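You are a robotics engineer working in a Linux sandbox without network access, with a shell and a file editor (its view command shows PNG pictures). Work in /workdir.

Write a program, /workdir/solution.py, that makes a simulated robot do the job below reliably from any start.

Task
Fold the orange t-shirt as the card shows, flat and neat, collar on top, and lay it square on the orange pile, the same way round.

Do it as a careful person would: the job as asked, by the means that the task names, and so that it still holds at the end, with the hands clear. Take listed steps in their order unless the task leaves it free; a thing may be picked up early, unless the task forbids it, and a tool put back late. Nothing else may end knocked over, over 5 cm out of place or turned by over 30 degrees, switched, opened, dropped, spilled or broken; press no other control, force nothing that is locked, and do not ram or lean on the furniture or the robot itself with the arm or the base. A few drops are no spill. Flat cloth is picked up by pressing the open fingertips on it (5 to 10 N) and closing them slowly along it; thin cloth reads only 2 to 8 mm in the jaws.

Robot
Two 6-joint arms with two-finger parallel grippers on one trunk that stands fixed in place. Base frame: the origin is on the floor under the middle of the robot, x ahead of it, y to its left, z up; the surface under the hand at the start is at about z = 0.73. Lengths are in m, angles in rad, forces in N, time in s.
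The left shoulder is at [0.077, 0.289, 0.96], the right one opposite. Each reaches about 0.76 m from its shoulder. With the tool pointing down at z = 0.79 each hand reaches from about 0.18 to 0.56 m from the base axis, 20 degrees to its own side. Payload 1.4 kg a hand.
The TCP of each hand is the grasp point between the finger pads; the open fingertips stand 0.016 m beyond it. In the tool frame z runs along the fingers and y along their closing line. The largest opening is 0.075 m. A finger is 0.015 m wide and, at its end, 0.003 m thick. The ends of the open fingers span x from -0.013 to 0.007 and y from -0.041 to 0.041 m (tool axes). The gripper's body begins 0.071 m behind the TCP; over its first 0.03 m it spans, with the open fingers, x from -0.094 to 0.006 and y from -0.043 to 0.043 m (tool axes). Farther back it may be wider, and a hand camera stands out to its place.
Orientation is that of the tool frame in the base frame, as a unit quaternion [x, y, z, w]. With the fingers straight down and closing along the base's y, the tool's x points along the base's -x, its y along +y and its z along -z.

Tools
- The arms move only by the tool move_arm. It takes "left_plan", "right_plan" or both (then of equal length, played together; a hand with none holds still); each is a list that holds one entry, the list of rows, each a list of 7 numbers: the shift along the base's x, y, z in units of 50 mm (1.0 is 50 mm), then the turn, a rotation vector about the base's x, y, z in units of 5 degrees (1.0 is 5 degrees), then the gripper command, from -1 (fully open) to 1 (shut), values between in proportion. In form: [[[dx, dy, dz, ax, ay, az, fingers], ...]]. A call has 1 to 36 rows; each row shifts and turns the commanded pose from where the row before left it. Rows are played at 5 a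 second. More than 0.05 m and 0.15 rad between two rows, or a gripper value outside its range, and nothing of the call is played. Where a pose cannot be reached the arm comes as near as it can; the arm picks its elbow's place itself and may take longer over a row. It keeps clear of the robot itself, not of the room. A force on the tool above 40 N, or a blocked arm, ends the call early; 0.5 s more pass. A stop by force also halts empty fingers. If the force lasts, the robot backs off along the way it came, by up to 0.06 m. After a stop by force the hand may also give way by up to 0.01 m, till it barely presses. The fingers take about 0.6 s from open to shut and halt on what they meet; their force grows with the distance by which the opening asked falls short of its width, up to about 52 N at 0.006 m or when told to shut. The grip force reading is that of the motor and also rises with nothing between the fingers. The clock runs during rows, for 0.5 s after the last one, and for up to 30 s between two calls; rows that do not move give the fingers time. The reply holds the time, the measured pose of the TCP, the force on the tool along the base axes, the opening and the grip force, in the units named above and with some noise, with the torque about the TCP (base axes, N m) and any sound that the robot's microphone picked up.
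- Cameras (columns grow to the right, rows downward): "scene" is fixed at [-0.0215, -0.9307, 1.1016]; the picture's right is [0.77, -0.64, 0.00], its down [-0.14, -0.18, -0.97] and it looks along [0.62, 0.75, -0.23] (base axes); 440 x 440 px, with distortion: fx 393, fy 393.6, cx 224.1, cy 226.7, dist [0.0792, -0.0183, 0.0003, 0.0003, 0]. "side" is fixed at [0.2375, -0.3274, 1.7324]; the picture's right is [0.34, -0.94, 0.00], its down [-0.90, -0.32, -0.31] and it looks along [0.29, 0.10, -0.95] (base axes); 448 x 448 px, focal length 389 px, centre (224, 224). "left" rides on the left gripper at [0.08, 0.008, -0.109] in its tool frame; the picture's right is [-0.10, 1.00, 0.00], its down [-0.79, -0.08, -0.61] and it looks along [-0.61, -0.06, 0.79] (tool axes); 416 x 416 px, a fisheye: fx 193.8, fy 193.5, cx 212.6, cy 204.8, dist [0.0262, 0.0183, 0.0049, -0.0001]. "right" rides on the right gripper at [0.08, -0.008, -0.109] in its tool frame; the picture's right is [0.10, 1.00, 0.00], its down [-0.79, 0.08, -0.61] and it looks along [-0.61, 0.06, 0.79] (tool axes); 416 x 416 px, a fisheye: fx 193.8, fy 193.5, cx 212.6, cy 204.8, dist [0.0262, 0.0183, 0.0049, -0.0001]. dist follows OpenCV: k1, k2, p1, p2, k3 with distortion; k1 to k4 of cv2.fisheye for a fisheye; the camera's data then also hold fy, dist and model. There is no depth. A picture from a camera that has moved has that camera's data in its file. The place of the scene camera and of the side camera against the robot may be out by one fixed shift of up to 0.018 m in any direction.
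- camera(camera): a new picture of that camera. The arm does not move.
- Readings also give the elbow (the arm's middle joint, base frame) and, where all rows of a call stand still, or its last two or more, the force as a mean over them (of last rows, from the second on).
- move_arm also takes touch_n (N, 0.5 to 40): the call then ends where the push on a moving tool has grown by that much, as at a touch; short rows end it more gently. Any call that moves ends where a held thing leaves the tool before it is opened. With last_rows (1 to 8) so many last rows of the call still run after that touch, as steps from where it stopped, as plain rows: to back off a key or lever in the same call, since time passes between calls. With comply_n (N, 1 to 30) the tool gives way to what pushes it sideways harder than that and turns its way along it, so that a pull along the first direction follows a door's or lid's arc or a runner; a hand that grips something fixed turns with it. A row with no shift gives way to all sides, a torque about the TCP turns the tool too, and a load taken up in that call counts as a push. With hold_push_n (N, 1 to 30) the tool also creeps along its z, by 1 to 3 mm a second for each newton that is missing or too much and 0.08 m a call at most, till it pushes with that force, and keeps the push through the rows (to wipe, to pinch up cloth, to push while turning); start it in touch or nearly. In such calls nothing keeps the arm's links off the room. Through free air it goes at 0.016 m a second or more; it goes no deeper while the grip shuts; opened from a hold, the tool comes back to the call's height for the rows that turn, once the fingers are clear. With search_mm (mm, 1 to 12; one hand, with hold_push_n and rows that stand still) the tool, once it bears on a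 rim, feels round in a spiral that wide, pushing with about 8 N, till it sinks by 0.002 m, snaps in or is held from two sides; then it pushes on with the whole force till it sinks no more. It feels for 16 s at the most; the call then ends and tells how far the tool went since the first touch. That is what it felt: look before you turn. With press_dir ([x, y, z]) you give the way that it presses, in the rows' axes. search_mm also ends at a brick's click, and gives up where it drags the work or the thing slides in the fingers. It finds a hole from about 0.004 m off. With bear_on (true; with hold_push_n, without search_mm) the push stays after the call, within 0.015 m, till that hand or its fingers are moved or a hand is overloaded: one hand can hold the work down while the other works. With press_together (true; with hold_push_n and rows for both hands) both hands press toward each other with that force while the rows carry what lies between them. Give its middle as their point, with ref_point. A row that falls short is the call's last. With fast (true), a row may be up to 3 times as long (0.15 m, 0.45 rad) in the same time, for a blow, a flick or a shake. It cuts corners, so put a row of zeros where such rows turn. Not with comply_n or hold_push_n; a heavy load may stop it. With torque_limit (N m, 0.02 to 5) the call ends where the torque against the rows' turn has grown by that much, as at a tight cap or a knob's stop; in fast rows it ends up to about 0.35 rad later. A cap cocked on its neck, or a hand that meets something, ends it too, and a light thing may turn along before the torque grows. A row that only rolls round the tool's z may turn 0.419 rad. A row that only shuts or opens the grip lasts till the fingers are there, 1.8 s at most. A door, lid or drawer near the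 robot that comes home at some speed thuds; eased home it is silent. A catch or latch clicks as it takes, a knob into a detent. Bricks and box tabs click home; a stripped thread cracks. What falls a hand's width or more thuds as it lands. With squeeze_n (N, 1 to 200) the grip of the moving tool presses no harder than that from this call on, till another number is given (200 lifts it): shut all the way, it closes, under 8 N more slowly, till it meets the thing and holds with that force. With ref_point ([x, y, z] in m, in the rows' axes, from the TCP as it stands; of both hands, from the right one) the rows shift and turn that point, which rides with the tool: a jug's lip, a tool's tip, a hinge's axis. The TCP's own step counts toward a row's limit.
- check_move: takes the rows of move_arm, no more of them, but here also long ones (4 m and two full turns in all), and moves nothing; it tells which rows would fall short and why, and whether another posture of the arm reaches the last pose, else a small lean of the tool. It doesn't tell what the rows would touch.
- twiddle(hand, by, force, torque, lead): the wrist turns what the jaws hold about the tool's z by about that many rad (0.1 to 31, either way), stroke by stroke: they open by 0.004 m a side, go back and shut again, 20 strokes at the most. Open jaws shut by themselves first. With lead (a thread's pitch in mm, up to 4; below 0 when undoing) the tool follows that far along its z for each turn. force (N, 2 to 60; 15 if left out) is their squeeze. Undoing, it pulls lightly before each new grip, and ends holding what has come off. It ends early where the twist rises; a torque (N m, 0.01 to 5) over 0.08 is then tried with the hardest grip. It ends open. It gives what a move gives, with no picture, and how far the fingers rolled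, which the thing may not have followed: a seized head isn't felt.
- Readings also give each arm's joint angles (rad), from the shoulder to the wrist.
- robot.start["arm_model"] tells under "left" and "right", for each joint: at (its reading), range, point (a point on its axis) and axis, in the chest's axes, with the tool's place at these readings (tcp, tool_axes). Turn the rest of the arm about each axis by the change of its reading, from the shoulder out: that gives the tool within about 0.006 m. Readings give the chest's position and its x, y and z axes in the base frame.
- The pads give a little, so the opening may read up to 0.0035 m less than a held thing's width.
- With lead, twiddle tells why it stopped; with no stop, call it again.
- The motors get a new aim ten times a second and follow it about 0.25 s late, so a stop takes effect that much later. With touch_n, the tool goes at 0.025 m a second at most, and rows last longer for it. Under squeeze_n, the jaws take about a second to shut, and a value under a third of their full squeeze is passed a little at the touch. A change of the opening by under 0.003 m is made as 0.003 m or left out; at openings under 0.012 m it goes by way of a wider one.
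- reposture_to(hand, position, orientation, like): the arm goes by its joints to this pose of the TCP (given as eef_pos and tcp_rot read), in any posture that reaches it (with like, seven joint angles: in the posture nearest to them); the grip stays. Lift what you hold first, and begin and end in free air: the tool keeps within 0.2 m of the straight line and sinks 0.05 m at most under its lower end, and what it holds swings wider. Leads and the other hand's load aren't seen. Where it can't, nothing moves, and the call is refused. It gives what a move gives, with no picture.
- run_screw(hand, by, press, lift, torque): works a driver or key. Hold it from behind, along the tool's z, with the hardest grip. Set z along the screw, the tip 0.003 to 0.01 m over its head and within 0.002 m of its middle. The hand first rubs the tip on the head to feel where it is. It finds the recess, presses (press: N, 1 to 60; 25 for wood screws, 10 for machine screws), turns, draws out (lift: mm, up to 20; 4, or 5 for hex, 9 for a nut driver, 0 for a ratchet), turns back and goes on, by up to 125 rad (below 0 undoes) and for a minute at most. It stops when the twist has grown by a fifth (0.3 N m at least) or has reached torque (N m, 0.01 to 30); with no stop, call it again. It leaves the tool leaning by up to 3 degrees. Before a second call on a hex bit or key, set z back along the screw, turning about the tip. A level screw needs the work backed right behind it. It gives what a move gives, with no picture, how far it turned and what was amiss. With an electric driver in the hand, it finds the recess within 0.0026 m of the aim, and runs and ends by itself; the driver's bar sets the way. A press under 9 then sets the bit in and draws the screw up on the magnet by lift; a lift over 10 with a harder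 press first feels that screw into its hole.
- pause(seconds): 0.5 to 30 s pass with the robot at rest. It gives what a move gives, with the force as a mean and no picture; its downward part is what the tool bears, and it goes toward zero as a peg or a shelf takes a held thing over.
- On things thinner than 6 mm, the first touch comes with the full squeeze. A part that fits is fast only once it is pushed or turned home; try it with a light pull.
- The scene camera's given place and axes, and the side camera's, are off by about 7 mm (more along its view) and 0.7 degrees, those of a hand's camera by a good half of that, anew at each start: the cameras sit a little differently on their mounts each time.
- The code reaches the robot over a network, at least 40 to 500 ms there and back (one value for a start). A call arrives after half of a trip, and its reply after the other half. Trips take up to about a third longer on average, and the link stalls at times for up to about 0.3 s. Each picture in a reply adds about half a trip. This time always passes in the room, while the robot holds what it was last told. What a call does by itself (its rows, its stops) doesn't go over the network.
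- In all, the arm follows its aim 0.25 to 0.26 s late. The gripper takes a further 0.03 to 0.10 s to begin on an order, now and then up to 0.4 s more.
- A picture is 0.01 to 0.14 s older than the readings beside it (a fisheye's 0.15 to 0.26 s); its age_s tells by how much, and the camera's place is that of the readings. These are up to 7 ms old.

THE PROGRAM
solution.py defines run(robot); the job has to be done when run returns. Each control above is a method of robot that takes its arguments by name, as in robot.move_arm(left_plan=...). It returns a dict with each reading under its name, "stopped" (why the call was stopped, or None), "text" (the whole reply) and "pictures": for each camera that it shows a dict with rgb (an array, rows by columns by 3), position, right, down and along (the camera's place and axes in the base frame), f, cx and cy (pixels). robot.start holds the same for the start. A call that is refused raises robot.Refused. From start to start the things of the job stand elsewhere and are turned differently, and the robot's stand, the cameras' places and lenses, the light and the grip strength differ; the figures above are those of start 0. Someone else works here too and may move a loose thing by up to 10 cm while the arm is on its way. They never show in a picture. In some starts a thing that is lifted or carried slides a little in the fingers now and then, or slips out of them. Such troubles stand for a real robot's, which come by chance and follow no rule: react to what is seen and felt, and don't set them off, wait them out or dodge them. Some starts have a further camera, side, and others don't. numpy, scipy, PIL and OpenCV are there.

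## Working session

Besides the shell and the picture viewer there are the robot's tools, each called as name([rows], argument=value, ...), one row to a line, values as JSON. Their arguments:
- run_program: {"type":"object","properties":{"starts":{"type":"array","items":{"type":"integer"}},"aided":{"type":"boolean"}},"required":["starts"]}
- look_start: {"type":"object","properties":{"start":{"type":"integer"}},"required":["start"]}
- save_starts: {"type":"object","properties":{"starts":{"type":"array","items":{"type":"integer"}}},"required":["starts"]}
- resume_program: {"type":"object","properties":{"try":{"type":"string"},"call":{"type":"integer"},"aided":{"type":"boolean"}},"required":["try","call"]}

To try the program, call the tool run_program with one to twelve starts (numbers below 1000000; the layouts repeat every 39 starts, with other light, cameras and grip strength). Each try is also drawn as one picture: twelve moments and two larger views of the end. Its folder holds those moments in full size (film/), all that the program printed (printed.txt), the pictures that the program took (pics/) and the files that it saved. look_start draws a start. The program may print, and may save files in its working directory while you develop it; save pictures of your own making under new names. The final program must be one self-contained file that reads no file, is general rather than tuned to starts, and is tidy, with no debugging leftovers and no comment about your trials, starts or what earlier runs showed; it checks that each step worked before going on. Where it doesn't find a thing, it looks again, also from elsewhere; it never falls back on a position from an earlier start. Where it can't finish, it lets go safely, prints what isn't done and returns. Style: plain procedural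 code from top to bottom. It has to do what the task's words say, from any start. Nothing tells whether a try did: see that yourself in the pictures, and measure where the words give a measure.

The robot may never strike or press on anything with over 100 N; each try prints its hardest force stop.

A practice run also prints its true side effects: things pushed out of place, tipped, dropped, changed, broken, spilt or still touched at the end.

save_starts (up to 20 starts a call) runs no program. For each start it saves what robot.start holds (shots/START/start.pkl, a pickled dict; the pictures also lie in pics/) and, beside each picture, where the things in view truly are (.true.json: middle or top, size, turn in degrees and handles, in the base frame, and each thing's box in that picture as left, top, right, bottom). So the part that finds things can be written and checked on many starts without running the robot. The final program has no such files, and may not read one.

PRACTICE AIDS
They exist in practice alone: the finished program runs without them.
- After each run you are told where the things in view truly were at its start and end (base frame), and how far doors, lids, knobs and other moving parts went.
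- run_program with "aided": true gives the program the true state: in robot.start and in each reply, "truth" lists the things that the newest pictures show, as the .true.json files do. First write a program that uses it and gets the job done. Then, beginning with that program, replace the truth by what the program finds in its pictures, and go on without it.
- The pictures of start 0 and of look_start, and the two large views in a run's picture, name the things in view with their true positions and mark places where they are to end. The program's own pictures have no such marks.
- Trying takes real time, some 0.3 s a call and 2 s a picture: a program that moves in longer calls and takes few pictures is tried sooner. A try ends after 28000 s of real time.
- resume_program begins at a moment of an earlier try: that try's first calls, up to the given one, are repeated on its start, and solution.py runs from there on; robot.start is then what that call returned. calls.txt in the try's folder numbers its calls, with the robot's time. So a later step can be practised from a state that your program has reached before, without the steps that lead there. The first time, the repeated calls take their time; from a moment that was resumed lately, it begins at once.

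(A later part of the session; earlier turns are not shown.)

View /tmp/g.png

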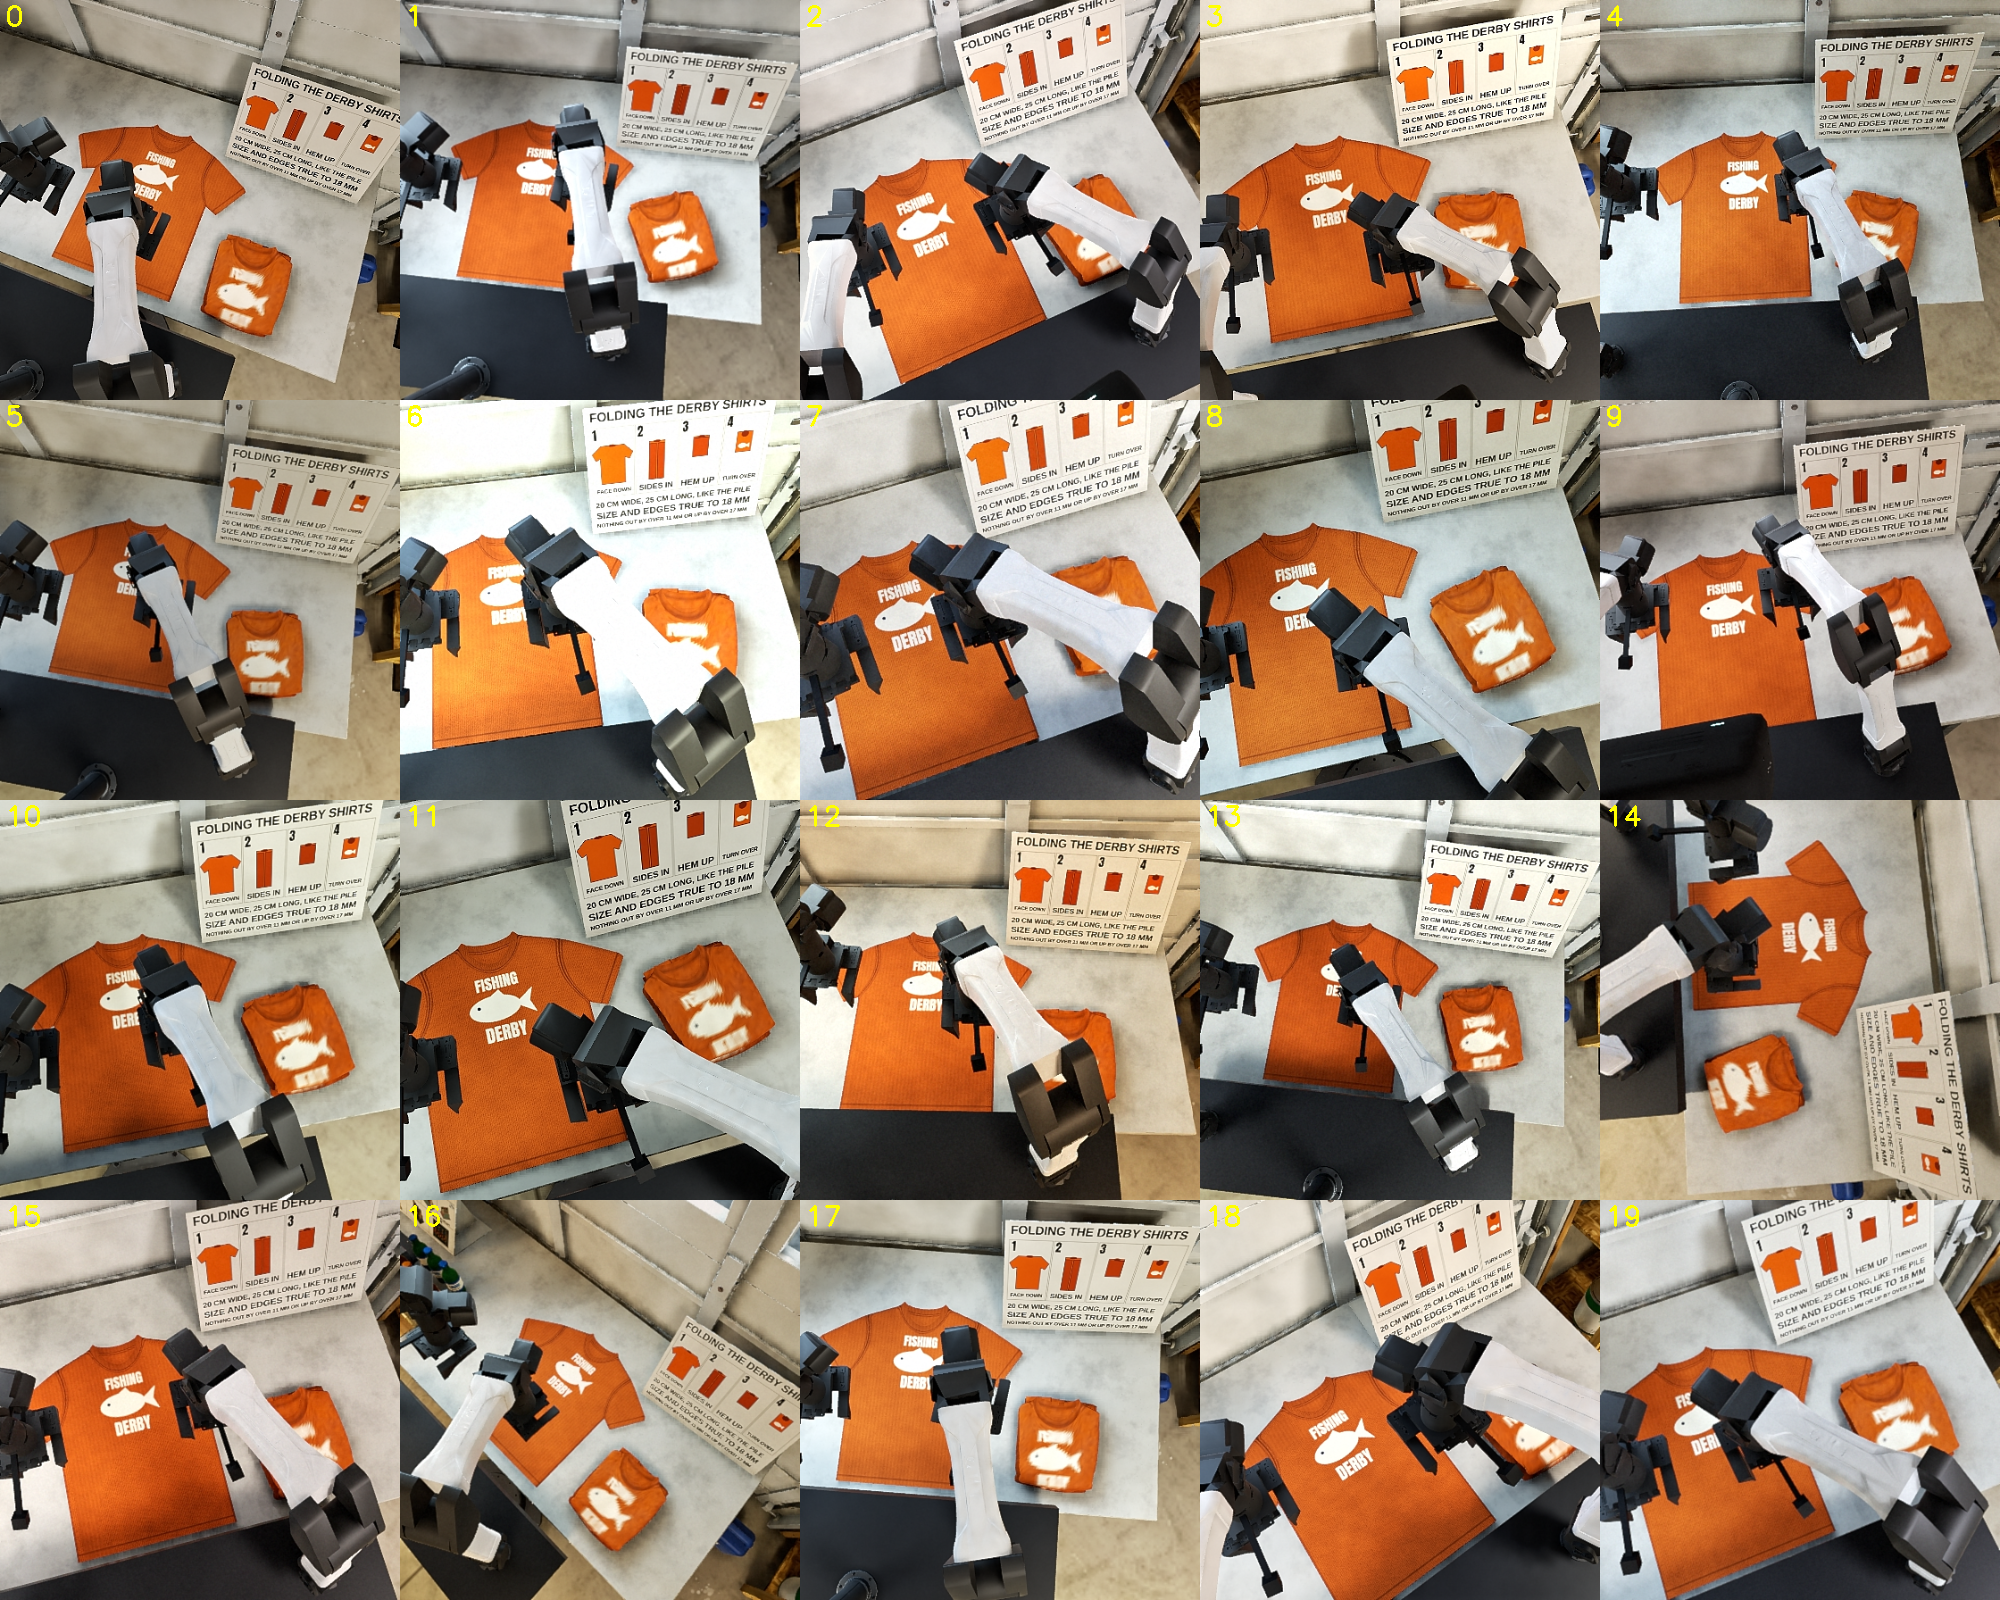

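```bash
cd /workdir; python3 -c "
import pickle,cv2,numpy as np,json,glob
for i in range(20):
    s=pickle.load(open(f'shots/{i}/start.pkl','rb'))
    th={}
    for f in glob.glob(f'shots/{i}/pics/*.true.json'):
        for t in json.load(open(f))['things']:
            th[(t['name'],tuple(t['centre']))]=t
    print(i,list(s['pictures']), s['pictures']['side']['position'], s['pictures']['scene']['position'], s['left_eef_pos'], s['right_eef_pos'])
    for k,t in th.items():
        print('   ',{a:b for a,b in t.items() if a not in('box','corners')})
for cam in ['scene','right','left']:
  ims=[]
  for i in range(20):
    s=pickle.load(open(f'shots/{i}/start.pkl','rb'))
    im=cv2.resize(s['pictures'][cam]['rgb'],(400,400))
    cv2.putText(im,str(i),(5,25),0,0.9,(255,255,0),2)
    ims.append(im)
  g=np.vstack([np.hstack(ims[i*5:i*5+5]) for i in range(4)])
  cv2.imwrite(f'/tmp/g_{cam}.png',g[:,:,::-1])
"
```

```text
0 ['scene', 'right', 'left', 'side'] [ 0.2375 -0.3274  1.7324] [-0.0215 -0.9307  1.1016] [0.3184, 0.096, 0.9782] [0.3014, -0.1431, 0.9837]
    {'name': 'orange t-shirt', 'centre': [0.484, -0.05, 0.732], 'top_z': 0.737, 'own_corners': [[0.224, 0.132, 0.732], [0.224, -0.232, 0.733], [0.611, -0.325, 0.733], [0.611, 0.224, 0.733]], 'lies_open': 1.0, 'neck': [0.708, -0.05, 0.732]}
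    {'name': 'folded orange t-shirt', 'centre': [0.345, -0.417, 0.761], 'size': [0.215, 0.244, 0.021], 'yaw': -88.0, 'tilt': 0, 'foot_top_z': [0.751, 0.771]}
    {'name': 'folded orange t-shirt', 'centre': [0.342, -0.413, 0.74], 'size': [0.215, 0.244, 0.021], 'yaw': -91.0, 'tilt': 0, 'foot_top_z': [0.728, 0.752]}
1 ['scene', 'right', 'left', 'side'] [ 0.1556 -0.2727  1.7495] [-0.2728 -1.178   1.367 ] [0.3149, 0.115, 0.9677] [0.3333, -0.2101, 0.9926]
    {'name': 'orange t-shirt', 'centre': [0.434, -0.05, 0.732], 'top_z': 0.737, 'own_corners': [[0.174, 0.132, 0.732], [0.174, -0.232, 0.733], [0.561, -0.325, 0.733], [0.561, 0.224, 0.733]], 'lies_open': 1.0, 'neck': [0.658, -0.05, 0.732]}
    {'name': 'folded orange t-shirt', 'centre': [0.351, -0.454, 0.761], 'size': [0.215, 0.244, 0.021], 'yaw': -69.0, 'tilt': 0, 'foot_top_z': [0.751, 0.771]}
    {'name': 'folded orange t-shirt', 'centre': [0.349, -0.448, 0.74], 'size': [0.215, 0.244, 0.021], 'yaw': -71.0, 'tilt': 0, 'foot_top_z': [0.728, 0.752]}
    {'name': 'small brown beer bottle', 'centre': [0.38, 0.503, 0.8], 'size': [0.054, 0.054, 0.14], 'yaw': -10.0, 'tilt': 0, 'foot_top_z': [0.73, 0.87]}
2 ['scene', 'right', 'left', 'side'] [0.0711 0.0343 2.0506] [-0.2426 -1.1722  1.1022] [0.3547, 0.1774, 0.942] [0.3085, -0.1223, 0.9907]
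    {'name': 'orange t-shirt', 'centre': [0.434, 0.05, 0.732], 'top_z': 0.737, 'own_corners': [[0.174, 0.232, 0.732], [0.174, -0.132, 0.733], [0.561, -0.225, 0.733], [0.561, 0.324, 0.733]], 'lies_open': 1.0, 'neck': [0.658, 0.05, 0.732]}
    {'name': 'folded orange t-shirt', 'centre': [0.327, -0.324, 0.761], 'size': [0.215, 0.244, 0.021], 'yaw': -83.0, 'tilt': 0, 'foot_top_z': [0.751, 0.771]}
    {'name': 'folded orange t-shirt', 'centre': [0.328, -0.317, 0.74], 'size': [0.215, 0.244, 0.021], 'yaw': -86.0, 'tilt': 0, 'foot_top_z': [0.728, 0.752]}
3 ['scene', 'right', 'left', 'side'] [0.0621 0.007  2.0646] [-0.4926 -1.3146  1.4388] [0.3221, 0.2693, 0.9399] [0.2693, -0.031, 0.9426]
    {'name': 'orange t-shirt', 'centre': [0.484, 0.1, 0.732], 'top_z': 0.737, 'own_corners': [[0.224, 0.282, 0.732], [0.224, -0.082, 0.733], [0.611, -0.175, 0.733], [0.611, 0.374, 0.733]], 'lies_open': 1.0, 'neck': [0.708, 0.1, 0.732]}
    {'name': 'folded orange t-shirt', 'centre': [0.372, -0.257, 0.761], 'size': [0.215, 0.244, 0.021], 'yaw': -95.0, 'tilt': 0, 'foot_top_z': [0.751, 0.771]}
    {'name': 'folded orange t-shirt', 'centre': [0.369, -0.258, 0.74], 'size': [0.215, 0.244, 0.021], 'yaw': -98.0, 'tilt': 0, 'foot_top_z': [0.728, 0.752]}
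    {'name': 'small brown beer bottle', 'centre': [0.43, 0.653, 0.8], 'size': [0.054, 0.054, 0.14], 'yaw': -10.0, 'tilt': 0, 'foot_top_z': [0.73, 0.87]}
4 ['scene', 'right', 'left', 'side'] [ 0.2045 -0.1441  1.7823] [-0.3905 -1.1175  1.1527] [0.3717, 0.2054, 0.9641] [0.3527, -0.1747, 0.9425]
    {'name': 'orange t-shirt', 'centre': [0.434, 0.0, 0.732], 'top_z': 0.737, 'own_corners': [[0.174, 0.182, 0.732], [0.174, -0.182, 0.733], [0.561, -0.275, 0.733], [0.561, 0.274, 0.733]], 'lies_open': 1.0, 'neck': [0.658, 0.0, 0.732]}
    {'name': 'folded orange t-shirt', 'centre': [0.333, -0.378, 0.761], 'size': [0.215, 0.244, 0.021], 'yaw': -105.0, 'tilt': 0, 'foot_top_z': [0.751, 0.771]}
    {'name': 'folded orange t-shirt', 'centre': [0.331, -0.377, 0.74], 'size': [0.215, 0.244, 0.021], 'yaw': -107.0, 'tilt': 0, 'foot_top_z': [0.728, 0.752]}
    {'name': 'small brown beer bottle', 'centre': [0.38, 0.553, 0.8], 'size': [0.054, 0.054, 0.14], 'yaw': -10.0, 'tilt': 0, 'foot_top_z': [0.73, 0.87]}
    {'name': 'small green beer bottle', 'centre': [0.467, 0.553, 0.8], 'size': [0.054, 0.054, 0.14], 'yaw': 60.0, 'tilt': 0, 'foot_top_z': [0.73, 0.87]}
5 ['scene', 'right', 'left', 'side'] [ 0.2089 -0.1963  1.7513] [-0.2664 -1.0901  1.3477] [0.2857, 0.1723, 0.9951] [0.3224, -0.0822, 0.9422]
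    {'name': 'orange t-shirt', 'centre': [0.434, 0.05, 0.732], 'top_z': 0.737, 'own_corners': [[0.174, 0.232, 0.732], [0.174, -0.132, 0.733], [0.561, -0.225, 0.733], [0.561, 0.324, 0.733]], 'lies_open': 1.0, 'neck': [0.658, 0.05, 0.732]}
    {'name': 'folded orange t-shirt', 'centre': [0.33, -0.358, 0.761], 'size': [0.215, 0.244, 0.021], 'yaw': -81.0, 'tilt': 0, 'foot_top_z': [0.751, 0.771]}
    {'name': 'folded orange t-shirt', 'centre': [0.33, -0.349, 0.74], 'size': [0.215, 0.244, 0.021], 'yaw': -83.0, 'tilt': 0, 'foot_top_z': [0.728, 0.752]}
6 ['scene', 'right', 'left', 'side'] [ 0.1    -0.1605  1.7073] [ 0.0387 -0.9618  1.1832] [0.3183, 0.1086, 0.9419] [0.2987, -0.149, 0.9988]
    {'name': 'orange t-shirt', 'centre': [0.434, 0.0, 0.732], 'top_z': 0.737, 'own_corners': [[0.174, 0.182, 0.732], [0.174, -0.182, 0.733], [0.561, -0.275, 0.733], [0.561, 0.274, 0.733]], 'lies_open': 1.0, 'neck': [0.658, 0.0, 0.732]}
    {'name': 'folded orange t-shirt', 'centre': [0.336, -0.402, 0.761], 'size': [0.215, 0.244, 0.021], 'yaw': -99.0, 'tilt': 0, 'foot_top_z': [0.751, 0.771]}
    {'name': 'folded orange t-shirt', 'centre': [0.334, -0.405, 0.74], 'size': [0.215, 0.244, 0.021], 'yaw': -102.0, 'tilt': 0, 'foot_top_z': [0.728, 0.752]}
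7 ['scene', 'right', 'left', 'side'] [ 0.1319 -0.0417  1.691 ] [ 0.1459 -0.9255  1.2187] [0.3024, 0.1396, 0.9918] [0.3203, -0.0831, 0.942]
    {'name': 'orange t-shirt', 'centre': [0.434, 0.05, 0.732], 'top_z': 0.737, 'own_corners': [[0.174, 0.232, 0.732], [0.174, -0.132, 0.733], [0.561, -0.224, 0.733], [0.561, 0.324, 0.733]], 'lies_open': 1.0, 'neck': [0.658, 0.05, 0.732]}
    {'name': 'folded orange t-shirt', 'centre': [0.369, -0.349, 0.761], 'size': [0.215, 0.244, 0.021], 'yaw': -91.0, 'tilt': 0, 'foot_top_z': [0.751, 0.771]}
    {'name': 'folded orange t-shirt', 'centre': [0.366, -0.347, 0.74], 'size': [0.215, 0.244, 0.021], 'yaw': -93.0, 'tilt': 0, 'foot_top_z': [0.728, 0.752]}
8 ['scene', 'right', 'left', 'side'] [ 0.2638 -0.1059  1.7429] [ 0.0989 -0.8917  1.2417] [0.3596, 0.1603, 0.942] [0.3192, -0.0933, 0.9426]
    {'name': 'orange t-shirt', 'centre': [0.484, 0.05, 0.732], 'top_z': 0.737, 'own_corners': [[0.224, 0.232, 0.732], [0.224, -0.132, 0.733], [0.611, -0.224, 0.733], [0.611, 0.324, 0.733]], 'lies_open': 1.0, 'neck': [0.708, 0.05, 0.732]}
    {'name': 'folded orange t-shirt', 'centre': [0.394, -0.347, 0.761], 'size': [0.215, 0.244, 0.021], 'yaw': -75.0, 'tilt': 0, 'foot_top_z': [0.751, 0.771]}
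    {'name': 'folded orange t-shirt', 'centre': [0.393, -0.338, 0.74], 'size': [0.215, 0.244, 0.021], 'yaw': -78.0, 'tilt': 0, 'foot_top_z': [0.728, 0.752]}
9 ['scene', 'right', 'left', 'side'] [-0.0776 -0.0991  2.0318] [ 0.0248 -0.9903  1.0312] [0.363, 0.158, 0.9427] [0.3631, -0.1509, 0.9427]
    {'name': 'orange t-shirt', 'centre': [0.434, 0.0, 0.732], 'top_z': 0.737, 'own_corners': [[0.174, 0.182, 0.732], [0.174, -0.182, 0.733], [0.561, -0.275, 0.733], [0.561, 0.274, 0.733]], 'lies_open': 1.0, 'neck': [0.658, 0.0, 0.732]}
    {'name': 'folded orange t-shirt', 'centre': [0.391, -0.419, 0.761], 'size': [0.215, 0.244, 0.021], 'yaw': -77.0, 'tilt': 0, 'foot_top_z': [0.751, 0.771]}
    {'name': 'folded orange t-shirt', 'centre': [0.391, -0.409, 0.74], 'size': [0.215, 0.244, 0.021], 'yaw': -80.0, 'tilt': 0, 'foot_top_z': [0.728, 0.752]}
    {'name': 'small brown beer bottle', 'centre': [0.38, 0.553, 0.8], 'size': [0.054, 0.054, 0.14], 'yaw': -10.0, 'tilt': 0, 'foot_top_z': [0.73, 0.87]}
    {'name': 'small green beer bottle', 'centre': [0.467, 0.553, 0.8], 'size': [0.054, 0.054, 0.14], 'yaw': 60.0, 'tilt': 0, 'foot_top_z': [0.73, 0.87]}
10 ['scene', 'right', 'left', 'side'] [ 0.169  -0.2115  1.7242] [ 0.1002 -1.0249  1.2355] [0.3256, 0.0621, 0.9443] [0.3342, -0.2102, 0.941]
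    {'name': 'orange t-shirt', 'centre': [0.484, -0.1, 0.732], 'top_z': 0.737, 'own_corners': [[0.224, 0.082, 0.732], [0.224, -0.282, 0.733], [0.611, -0.375, 0.733], [0.611, 0.174, 0.733]], 'lies_open': 1.0, 'neck': [0.708, -0.1, 0.732]}
    {'name': 'folded orange t-shirt', 'centre': [0.381, -0.475, 0.761], 'size': [0.215, 0.244, 0.021], 'yaw': -82.0, 'tilt': 0, 'foot_top_z': [0.751, 0.771]}
    {'name': 'folded orange t-shirt', 'centre': [0.381, -0.466, 0.74], 'size': [0.215, 0.244, 0.021], 'yaw': -85.0, 'tilt': 0, 'foot_top_z': [0.728, 0.752]}
    {'name': 'small brown beer bottle', 'centre': [0.43, 0.453, 0.8], 'size': [0.054, 0.054, 0.14], 'yaw': -10.0, 'tilt': 0, 'foot_top_z': [0.73, 0.87]}
11 ['scene', 'right', 'left', 'side'] [ 0.1835 -0.0112  1.7137] [ 0.1991 -0.9012  1.1786] [0.3333, 0.2119, 0.9411] [0.2663, -0.058, 0.967]
    {'name': 'orange t-shirt', 'centre': [0.484, 0.1, 0.732], 'top_z': 0.737, 'own_corners': [[0.224, 0.282, 0.732], [0.224, -0.082, 0.733], [0.611, -0.175, 0.733], [0.611, 0.374, 0.733]], 'lies_open': 1.0, 'neck': [0.708, 0.1, 0.732]}
    {'name': 'folded orange t-shirt', 'centre': [0.449, -0.318, 0.761], 'size': [0.215, 0.244, 0.021], 'yaw': -78.0, 'tilt': 0, 'foot_top_z': [0.751, 0.771]}
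    {'name': 'folded orange t-shirt', 'centre': [0.448, -0.309, 0.74], 'size': [0.215, 0.244, 0.021], 'yaw': -81.0, 'tilt': 0, 'foot_top_z': [0.728, 0.752]}
12 ['scene', 'right', 'left', 'side'] [ 0.0562 -0.1987  1.6972] [ 0.0853 -1.3431  1.182 ] [0.3673, 0.1488, 0.9421] [0.2957, -0.1526, 0.9652]
    {'name': 'orange t-shirt', 'centre': [0.434, 0.0, 0.732], 'top_z': 0.737, 'own_corners': [[0.174, 0.182, 0.732], [0.174, -0.182, 0.733], [0.561, -0.275, 0.733], [0.561, 0.274, 0.733]], 'lies_open': 1.0, 'neck': [0.658, 0.0, 0.732]}
    {'name': 'folded orange t-shirt', 'centre': [0.317, -0.372, 0.761], 'size': [0.215, 0.244, 0.021], 'yaw': -89.0, 'tilt': 0, 'foot_top_z': [0.751, 0.771]}
    {'name': 'folded orange t-shirt', 'centre': [0.314, -0.369, 0.74], 'size': [0.215, 0.244, 0.021], 'yaw': -91.0, 'tilt': 0, 'foot_top_z': [0.728, 0.752]}
    {'name': 'small brown beer bottle', 'centre': [0.38, 0.553, 0.8], 'size': [0.054, 0.054, 0.14], 'yaw': -10.0, 'tilt': 0, 'foot_top_z': [0.73, 0.87]}
    {'name': 'small green beer bottle', 'centre': [0.467, 0.553, 0.8], 'size': [0.054, 0.054, 0.14], 'yaw': 60.0, 'tilt': 0, 'foot_top_z': [0.73, 0.87]}
13 ['scene', 'right', 'left', 'side'] [ 0.2094 -0.1444  1.7566] [ 0.249  -0.9813  1.0706] [0.3193, 0.2288, 0.9824] [0.3245, -0.0701, 0.9422]
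    {'name': 'orange t-shirt', 'centre': [0.434, 0.05, 0.732], 'top_z': 0.737, 'own_corners': [[0.174, 0.232, 0.732], [0.174, -0.132, 0.733], [0.561, -0.225, 0.733], [0.561, 0.324, 0.733]], 'lies_open': 1.0, 'neck': [0.658, 0.05, 0.732]}
    {'name': 'folded orange t-shirt', 'centre': [0.383, -0.364, 0.761], 'size': [0.215, 0.244, 0.021], 'yaw': -76.0, 'tilt': 0, 'foot_top_z': [0.751, 0.771]}
    {'name': 'folded orange t-shirt', 'centre': [0.382, -0.355, 0.74], 'size': [0.215, 0.244, 0.021], 'yaw': -78.0, 'tilt': 0, 'foot_top_z': [0.728, 0.752]}
    {'name': 'small brown beer bottle', 'centre': [0.38, 0.603, 0.8], 'size': [0.054, 0.054, 0.14], 'yaw': -10.0, 'tilt': 0, 'foot_top_z': [0.73, 0.87]}
    {'name': 'small green beer bottle', 'centre': [0.467, 0.603, 0.8], 'size': [0.054, 0.054, 0.14], 'yaw': 60.0, 'tilt': 0, 'foot_top_z': [0.73, 0.87]}
14 ['scene', 'right', 'left', 'side'] [ 0.459  -0.295   1.7539] [-0.0311 -0.9457  1.0846] [0.3109, 0.1145, 0.9717] [0.3069, -0.1274, 0.9894]
    {'name': 'orange t-shirt', 'centre': [0.434, 0.0, 0.732], 'top_z': 0.737, 'own_corners': [[0.174, 0.182, 0.732], [0.174, -0.182, 0.733], [0.561, -0.275, 0.733], [0.561, 0.274, 0.733]], 'lies_open': 1.0, 'neck': [0.658, 0.0, 0.732]}
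    {'name': 'folded orange t-shirt', 'centre': [0.33, -0.386, 0.761], 'size': [0.215, 0.244, 0.021], 'yaw': -75.0, 'tilt': 0, 'foot_top_z': [0.751, 0.771]}
    {'name': 'folded orange t-shirt', 'centre': [0.329, -0.377, 0.74], 'size': [0.215, 0.244, 0.021], 'yaw': -77.0, 'tilt': 0, 'foot_top_z': [0.728, 0.752]}
15 ['scene', 'right', 'left', 'side'] [ 0.2222 -0.1149  1.7569] [-0.3739 -1.061   1.309 ] [0.362, 0.1601, 0.9422] [0.3553, -0.1699, 0.9418]
    {'name': 'orange t-shirt', 'centre': [0.434, 0.0, 0.732], 'top_z': 0.737, 'own_corners': [[0.174, 0.182, 0.732], [0.174, -0.182, 0.733], [0.561, -0.275, 0.733], [0.561, 0.274, 0.733]], 'lies_open': 1.0, 'neck': [0.658, 0.0, 0.732]}
    {'name': 'folded orange t-shirt', 'centre': [0.317, -0.371, 0.761], 'size': [0.215, 0.244, 0.021], 'yaw': -85.0, 'tilt': 0, 'foot_top_z': [0.751, 0.771]}
    {'name': 'folded orange t-shirt', 'centre': [0.317, -0.365, 0.74], 'size': [0.215, 0.244, 0.021], 'yaw': -88.0, 'tilt': 0, 'foot_top_z': [0.728, 0.752]}
    {'name': 'small brown beer bottle', 'centre': [0.38, 0.553, 0.8], 'size': [0.054, 0.054, 0.14], 'yaw': -10.0, 'tilt': 0, 'foot_top_z': [0.73, 0.87]}
    {'name': 'small green beer bottle', 'centre': [0.467, 0.553, 0.8], 'size': [0.054, 0.054, 0.14], 'yaw': 60.0, 'tilt': 0, 'foot_top_z': [0.73, 0.87]}
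16 ['scene', 'right', 'left', 'side'] [ 0.2782 -0.4459  1.7448] [-0.0309 -0.9543  1.1162] [0.257, 0.0924, 1.0012] [0.2992, -0.1452, 0.9766]
    {'name': 'orange t-shirt', 'centre': [0.484, -0.05, 0.732], 'top_z': 0.737, 'own_corners': [[0.224, 0.132, 0.732], [0.224, -0.232, 0.733], [0.611, -0.325, 0.733], [0.611, 0.224, 0.733]], 'lies_open': 1.0, 'neck': [0.708, -0.05, 0.732]}
    {'name': 'folded orange t-shirt', 'centre': [0.37, -0.428, 0.761], 'size': [0.215, 0.244, 0.021], 'yaw': -91.0, 'tilt': 0, 'foot_top_z': [0.751, 0.771]}
    {'name': 'folded orange t-shirt', 'centre': [0.367, -0.426, 0.74], 'size': [0.215, 0.244, 0.021], 'yaw': -93.0, 'tilt': 0, 'foot_top_z': [0.728, 0.752]}
17 ['scene', 'right', 'left', 'side'] [ 0.2725 -0.2839  1.763 ] [-0.1376  0.3536  1.1623] [0.3264, 0.0788, 0.9422] [0.3231, -0.2254, 1.0123]
    {'name': 'orange t-shirt', 'centre': [0.434, -0.05, 0.732], 'top_z': 0.737, 'own_corners': [[0.174, 0.132, 0.732], [0.174, -0.232, 0.733], [0.561, -0.325, 0.733], [0.561, 0.224, 0.733]], 'lies_open': 1.0, 'neck': [0.658, -0.05, 0.732]}
    {'name': 'folded orange t-shirt', 'centre': [0.316, -0.436, 0.761], 'size': [0.215, 0.244, 0.021], 'yaw': -91.0, 'tilt': 0, 'foot_top_z': [0.751, 0.771]}
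    {'name': 'folded orange t-shirt', 'centre': [0.313, -0.433, 0.74], 'size': [0.215, 0.244, 0.021], 'yaw': -93.0, 'tilt': 0, 'foot_top_z': [0.728, 0.752]}
18 ['scene', 'right', 'left', 'side'] [0.1645 0.0266 1.7085] [-0.6996 -1.3155  1.4184] [0.3656, 0.1421, 0.9419] [0.291, -0.1623, 1.0169]
    {'name': 'orange t-shirt', 'centre': [0.434, -0.05, 0.732], 'top_z': 0.737, 'own_corners': [[0.174, 0.132, 0.732], [0.174, -0.232, 0.733], [0.561, -0.325, 0.733], [0.561, 0.224, 0.733]], 'lies_open': 1.0, 'neck': [0.658, -0.05, 0.732]}
    {'name': 'folded orange t-shirt', 'centre': [0.317, -0.431, 0.761], 'size': [0.215, 0.244, 0.021], 'yaw': -88.0, 'tilt': 0, 'foot_top_z': [0.751, 0.771]}
    {'name': 'folded orange t-shirt', 'centre': [0.315, -0.427, 0.74], 'size': [0.215, 0.244, 0.021], 'yaw': -90.0, 'tilt': 0, 'foot_top_z': [0.728, 0.752]}
    {'name': 'small brown beer bottle', 'centre': [0.38, 0.503, 0.8], 'size': [0.054, 0.054, 0.14], 'yaw': -10.0, 'tilt': 0, 'foot_top_z': [0.73, 0.87]}
    {'name': 'small green beer bottle', 'centre': [0.467, 0.503, 0.8], 'size': [0.054, 0.054, 0.14], 'yaw': 60.0, 'tilt': 0, 'foot_top_z': [0.73, 0.87]}
19 ['scene', 'right', 'left', 'side'] [ 0.1729 -0.0934  1.7188] [ 0.209  -1.0492  1.0802] [0.3179, 0.1001, 0.9424] [0.3121, -0.1105, 0.9417]
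    {'name': 'orange t-shirt', 'centre': [0.434, 0.0, 0.732], 'top_z': 0.737, 'own_corners': [[0.174, 0.182, 0.732], [0.174, -0.182, 0.733], [0.561, -0.275, 0.733], [0.561, 0.274, 0.733]], 'lies_open': 1.0, 'neck': [0.658, 0.0, 0.732]}
    {'name': 'folded orange t-shirt', 'centre': [0.347, -0.402, 0.761], 'size': [0.215, 0.244, 0.021], 'yaw': -91.0, 'tilt': 0, 'foot_top_z': [0.751, 0.771]}
    {'name': 'folded orange t-shirt', 'centre': [0.345, -0.399, 0.74], 'size': [0.215, 0.244, 0.021], 'yaw': -93.0, 'tilt': 0, 'foot_top_z': [0.728, 0.752]}
```

View /tmp/g_scene.png

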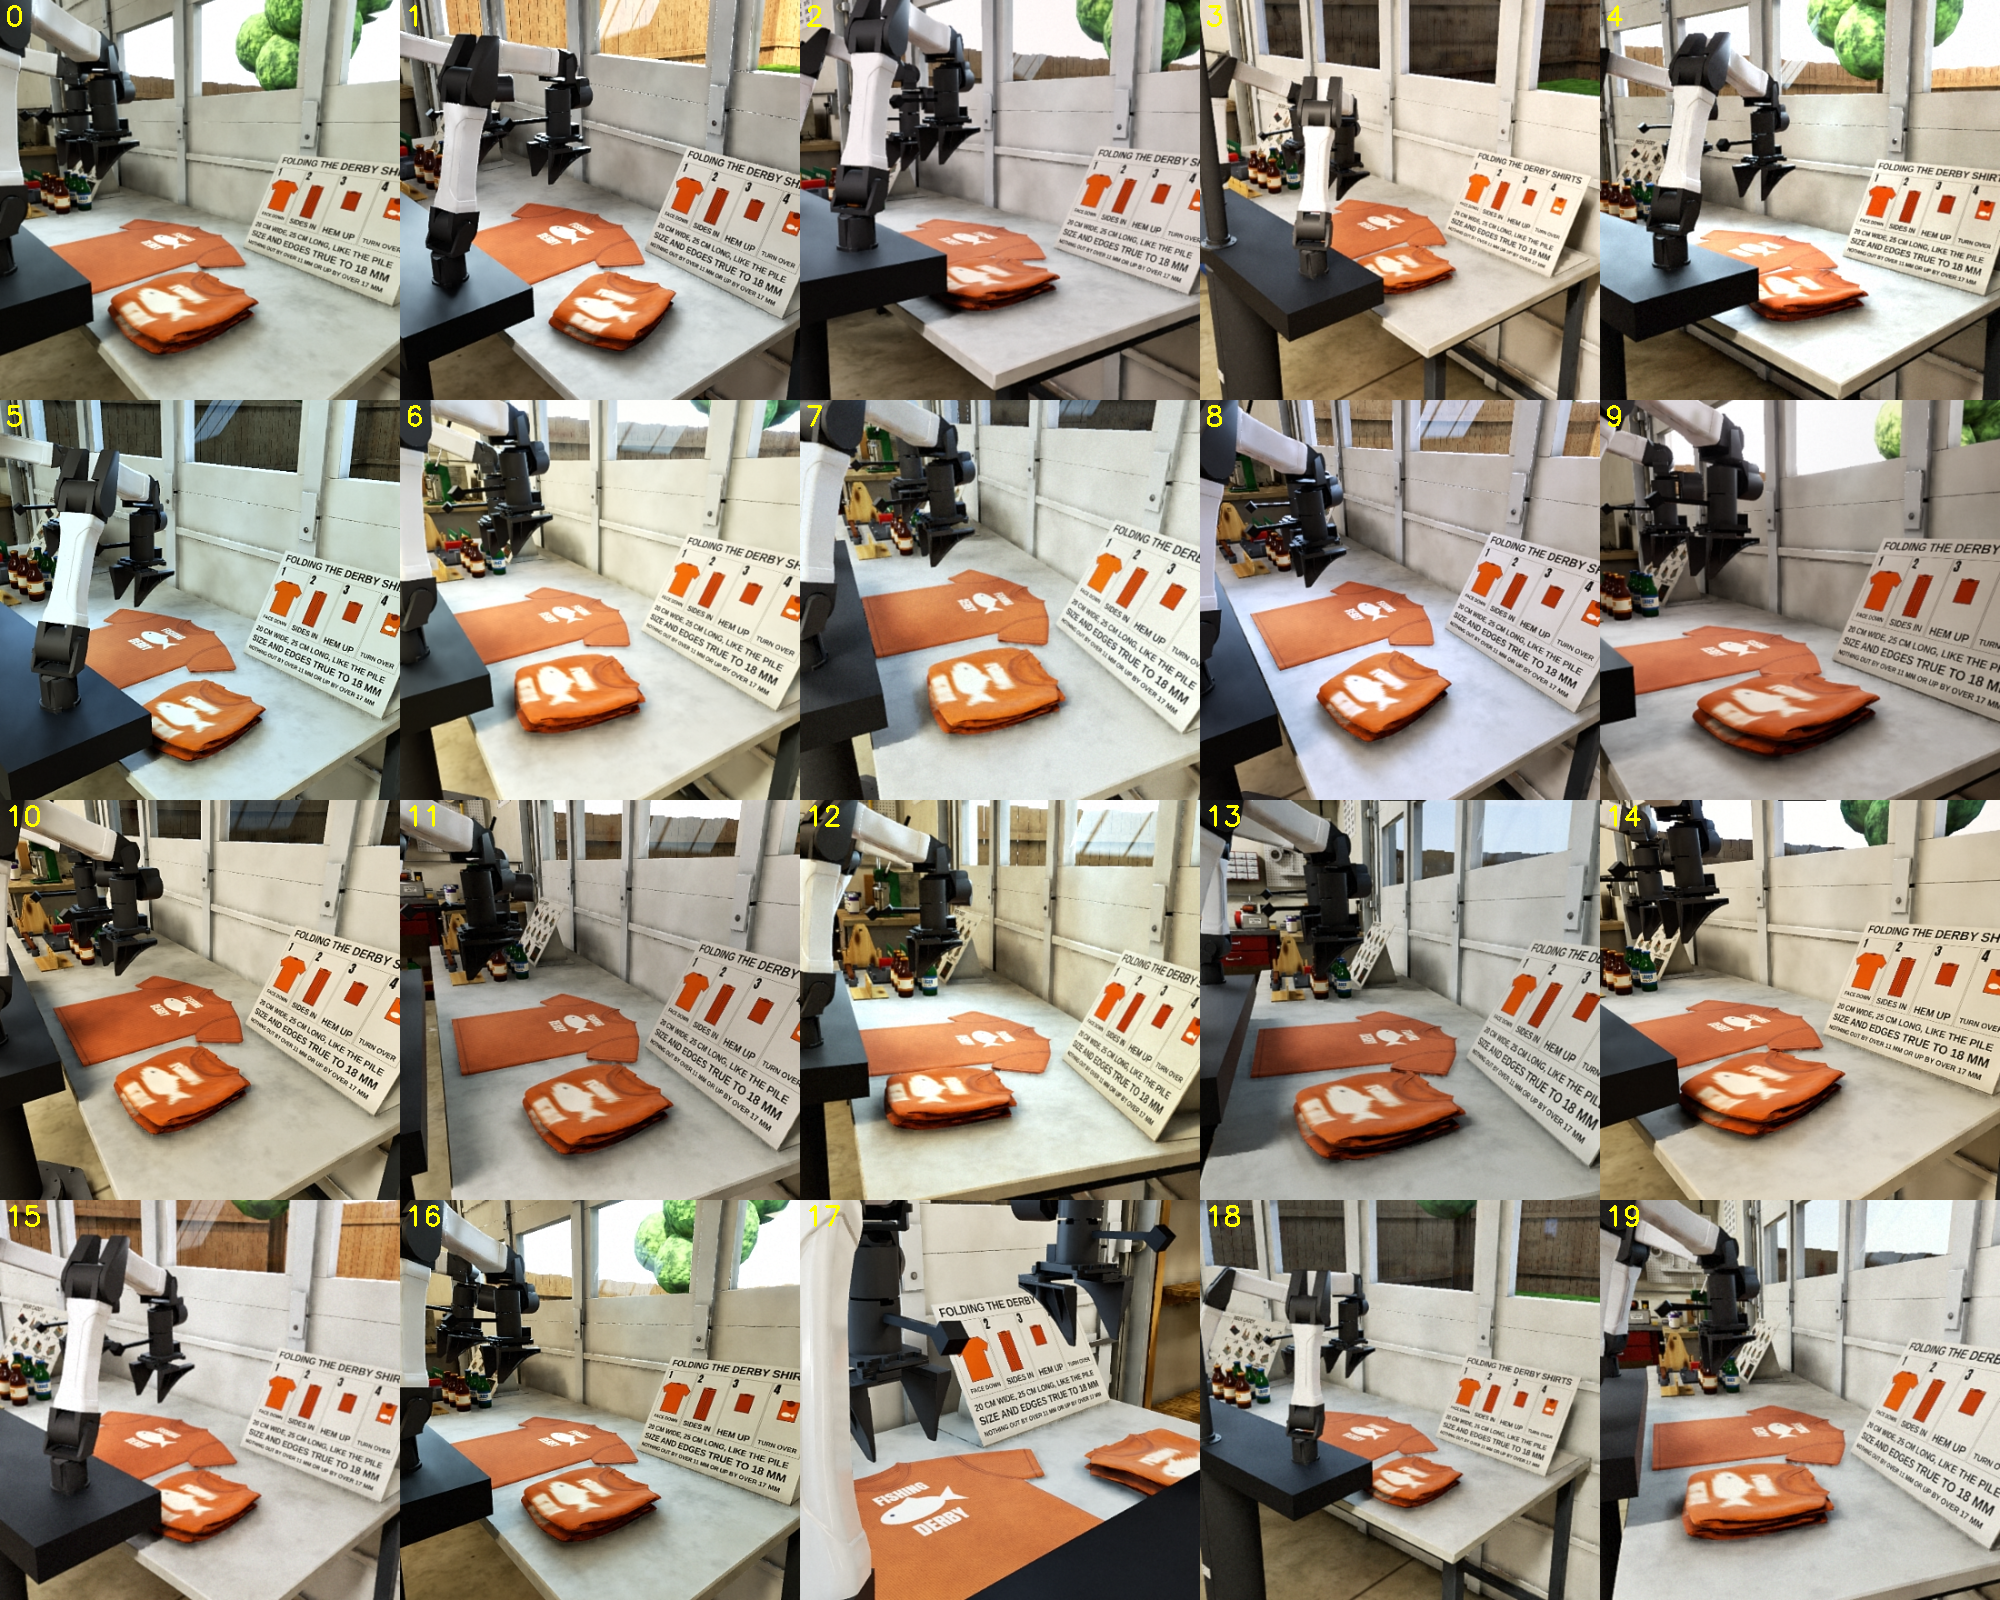

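```bash
mkdir -p /workdir/dev; cd /workdir/dev; cat > kin.py <<'EOF'
import numpy as np
from scipy.spatial.transform import Rotation as Rot
from scipy.optimize import least_squares
CH=np.array([0,0,0.96])
def fk(m,q,links=False):
    R=np.eye(3);t=np.zeros(3);pts=[]
    for i in range(7):
        a=np.array(m['axis'][i]);p=np.array(m['point'][i])
        pts.append(R@p+t+CH)
        if not a.any(): continue
        Ri=Rot.from_rotvec(a/np.linalg.norm(a)*(q[i]-m['at'][i])).as_matrix()
        t=R@(p-Ri@p)+t;R=R@Ri
    out=R@np.array(m['tcp'])+t+CH,R@np.array(m['tool_axes']).T
    return out+(pts,) if links else out
IDX=[0,1,3,4,5,6]
def ik(m,p,R,q0=None,w=0.2):
    q0=np.array(m['at'] if q0 is None else q0,float)
    lo=np.array(m['range'])[IDX,0];hi=np.array(m['range'])[IDX,1]
    def f(x):
        q=np.zeros(7);q[IDX]=x
        pp,RR=fk(m,q)
        return np.r_[pp-p,w*Rot.from_matrix(RR@R.T).as_rotvec()]
    r=least_squares(f,np.clip(q0[IDX],lo+1e-3,hi-1e-3),bounds=(lo,hi))
    q=np.zeros(7);q[IDX]=r.x
    return q,np.linalg.norm(r.fun[:3]),np.linalg.norm(r.fun[3:])/w
EOF
python3 -c "
import pickle,numpy as np
from kin import *
np.set_printoptions(precision=4,suppress=True)
s=pickle.load(open('../shots/0/start.pkl','rb'))
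for h in ['left','right']:
  m=s['arm_model'][h]
  for q in [[0,0,0,np.pi/2,0,np.pi/2,0],[0,0,0,0,0,0,0],[0,np.pi/2,0,0,0,np.pi/2,0]]:
    p,R,pts=fk(m,q,True);print(h,q,p);print(R);print(np.array(pts))
s1=pickle.load(open('../shots/3/start.pkl','rb'))
print(fk(m,s1['right_joint angles'])[0],s1['right_eef_pos'])
"

```

```text
left [0, 0, 0, 1.5707963267948966, 0, 1.5707963267948966, 0] [0.5653 0.3    1.24  ]
[[ 0.0001 -0.      1.    ]
 [-0.0001  1.      0.    ]
 [-1.     -0.0001  0.0001]]
[[0.06   0.3    0.9191]
 [0.08   0.3    0.96  ]
 [0.08   0.3    0.96  ]
 [0.08   0.3    1.224 ]
 [0.325  0.3    1.284 ]
 [0.399  0.3    1.3234]
 [0.4343 0.3    1.284 ]]
left [0, 0, 0, 0, 0, 0, 0] [0.064  0.1337 1.543 ]
[[ 1.      0.0001 -0.    ]
 [ 0.     -0.     -1.    ]
 [-0.0001  1.     -0.    ]]
[[ 0.06    0.3     0.9191]
 [ 0.08    0.3     0.96  ]
 [ 0.08    0.3     0.96  ]
 [ 0.08    0.3     1.224 ]
 [ 0.02    0.2999  1.469 ]
 [-0.0195  0.3     1.543 ]
 [ 0.02    0.2647  1.543 ]]
left [0, 1.5707963267948966, 0, 0, 0, 1.5707963267948966, 0] [0.8293 0.3    0.976 ]
[[ 0.0001 -0.      1.    ]
 [-0.0001  1.      0.    ]
 [-1.     -0.0001  0.0001]]
[[0.06   0.3    0.9191]
 [0.08   0.3    0.96  ]
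 [0.08   0.3    0.96  ]
 [0.344  0.3    0.96  ]
 [0.589  0.3    1.02  ]
 [0.663  0.3    1.0595]
 [0.6983 0.3    1.02  ]]
right [0, 0, 0, 1.5707963267948966, 0, 1.5707963267948966, 0] [ 0.5653 -0.3     1.2401]
[[-0.      0.0001  1.0001]
 [-0.      1.     -0.    ]
 [-1.      0.0001 -0.    ]]
[[ 0.06   -0.3     0.9191]
 [ 0.08   -0.3     0.96  ]
 [ 0.08   -0.3     0.96  ]
 [ 0.08   -0.3     1.224 ]
 [ 0.325  -0.3     1.284 ]
 [ 0.399  -0.3001  1.3235]
 [ 0.4343 -0.3     1.284 ]]
right [0, 0, 0, 0, 0, 0, 0] [ 0.064  -0.1337  1.5429]
[[ 1.     -0.0001 -0.0001]
 [ 0.      0.0001  1.0001]
 [-0.     -1.      0.0001]]
[[ 0.06   -0.3     0.9191]
 [ 0.08   -0.3     0.96  ]
 [ 0.08   -0.3     0.96  ]
 [ 0.08   -0.3     1.224 ]
 [ 0.02   -0.3     1.4689]
 [-0.0195 -0.3001  1.5429]
 [ 0.02   -0.2648  1.5429]]
right [0, 1.5707963267948966, 0, 0, 0, 1.5707963267948966, 0] [ 0.8293 -0.3     0.9761]
[[-0.      0.0001  1.0001]
 [-0.      1.     -0.    ]
 [-1.      0.0001 -0.    ]]
[[ 0.06   -0.3     0.9191]
 [ 0.08   -0.3     0.96  ]
 [ 0.08   -0.3     0.96  ]
 [ 0.344  -0.3     0.96  ]
 [ 0.589  -0.3     1.02  ]
 [ 0.663  -0.3001  1.0596]
 [ 0.6983 -0.3     1.0201]]
[ 0.2695 -0.0306  0.943 ] [0.2693, -0.031, 0.9426]
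```

```bash
cd /workdir; cat > solution.py <<'EOF'
import numpy as np, time
from scipy.spatial.transform import Rotation as Rot
def show(tag,r):
    print(tag,'t=%.2f'%r['time'],r['stopped'],'wall %.1f'%(time.time()-T0))
    for h in ('left','right'):
        print('   ',h,r[h+'_eef_pos'],r[h+'_tcp_rot'],r[h+'_force'],r[h+'_grip_width'],r[h+'_finger_force'])
    print('    pics',list(r.get('pictures',{})))
def run(robot):
    global T0
    T0=time.time()
    r=robot.start
    print([a for a in dir(robot) if not a.startswith('_')])
    show('start',r)
    tl=np.array([0.26,0.09,0.78]);tr=np.array([0.26,-0.19,0.78])
    n=8
    def rows(d,n,g): return [[list(np.array(d)/n/0.05)+[0,0,0,g]]*n]
    r=robot.move_arm(left_plan=rows(tl-r['left_eef_pos'],n,-1),right_plan=rows(tr-r['right_eef_pos'],n,-1));show('above',r)
    print(r['text'])
    r=robot.move_arm(left_plan=rows([0,0,0],2,-1),right_plan=rows([0,0,0],2,-1));show('still',r)
    r=robot.move_arm(left_plan=rows([0,0,0],2,-1),right_plan=rows([0,0,0],2,-1));show('still',r)
    robot.camera(camera='left');robot.camera(camera='right')
    r=robot.move_arm(left_plan=rows([0,0,-0.06],12,-1),touch_n=5);show('touch',r);print(r['text'])
    r=robot.move_arm(right_plan=rows([0,0,-0.06],12,-1),touch_n=5);show('touch',r);print(r['text'])
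    pl=[[[0,0,0,0,0,0,g] for g in [-1]*3+list(np.linspace(-1,1,12))+[1,1]]]
    r=robot.move_arm(left_plan=pl,hold_push_n=7);show('pinch',r);print(r['text'])
    r=robot.move_arm(right_plan=pl,hold_push_n=7);show('pinch',r);print(r['text'])
    robot.camera(camera='left');robot.camera(camera='right')
    r=robot.move_arm(left_plan=rows([0,0,0.1],6,1),right_plan=rows([0,0,0.1],6,1));show('lift',r)
    for c in ('left','right','side','scene'): robot.camera(camera=c)
    r=robot.move_arm(left_plan=rows([0.15,0,0.3],16,1),right_plan=rows([0.15,0,0.3],16,1));show('lift',r)
    for c in ('left','right','side','scene'): robot.camera(camera=c)
    show('end',r)
    print(r.get('truth'))
EOF
```

```text
(no output)
```

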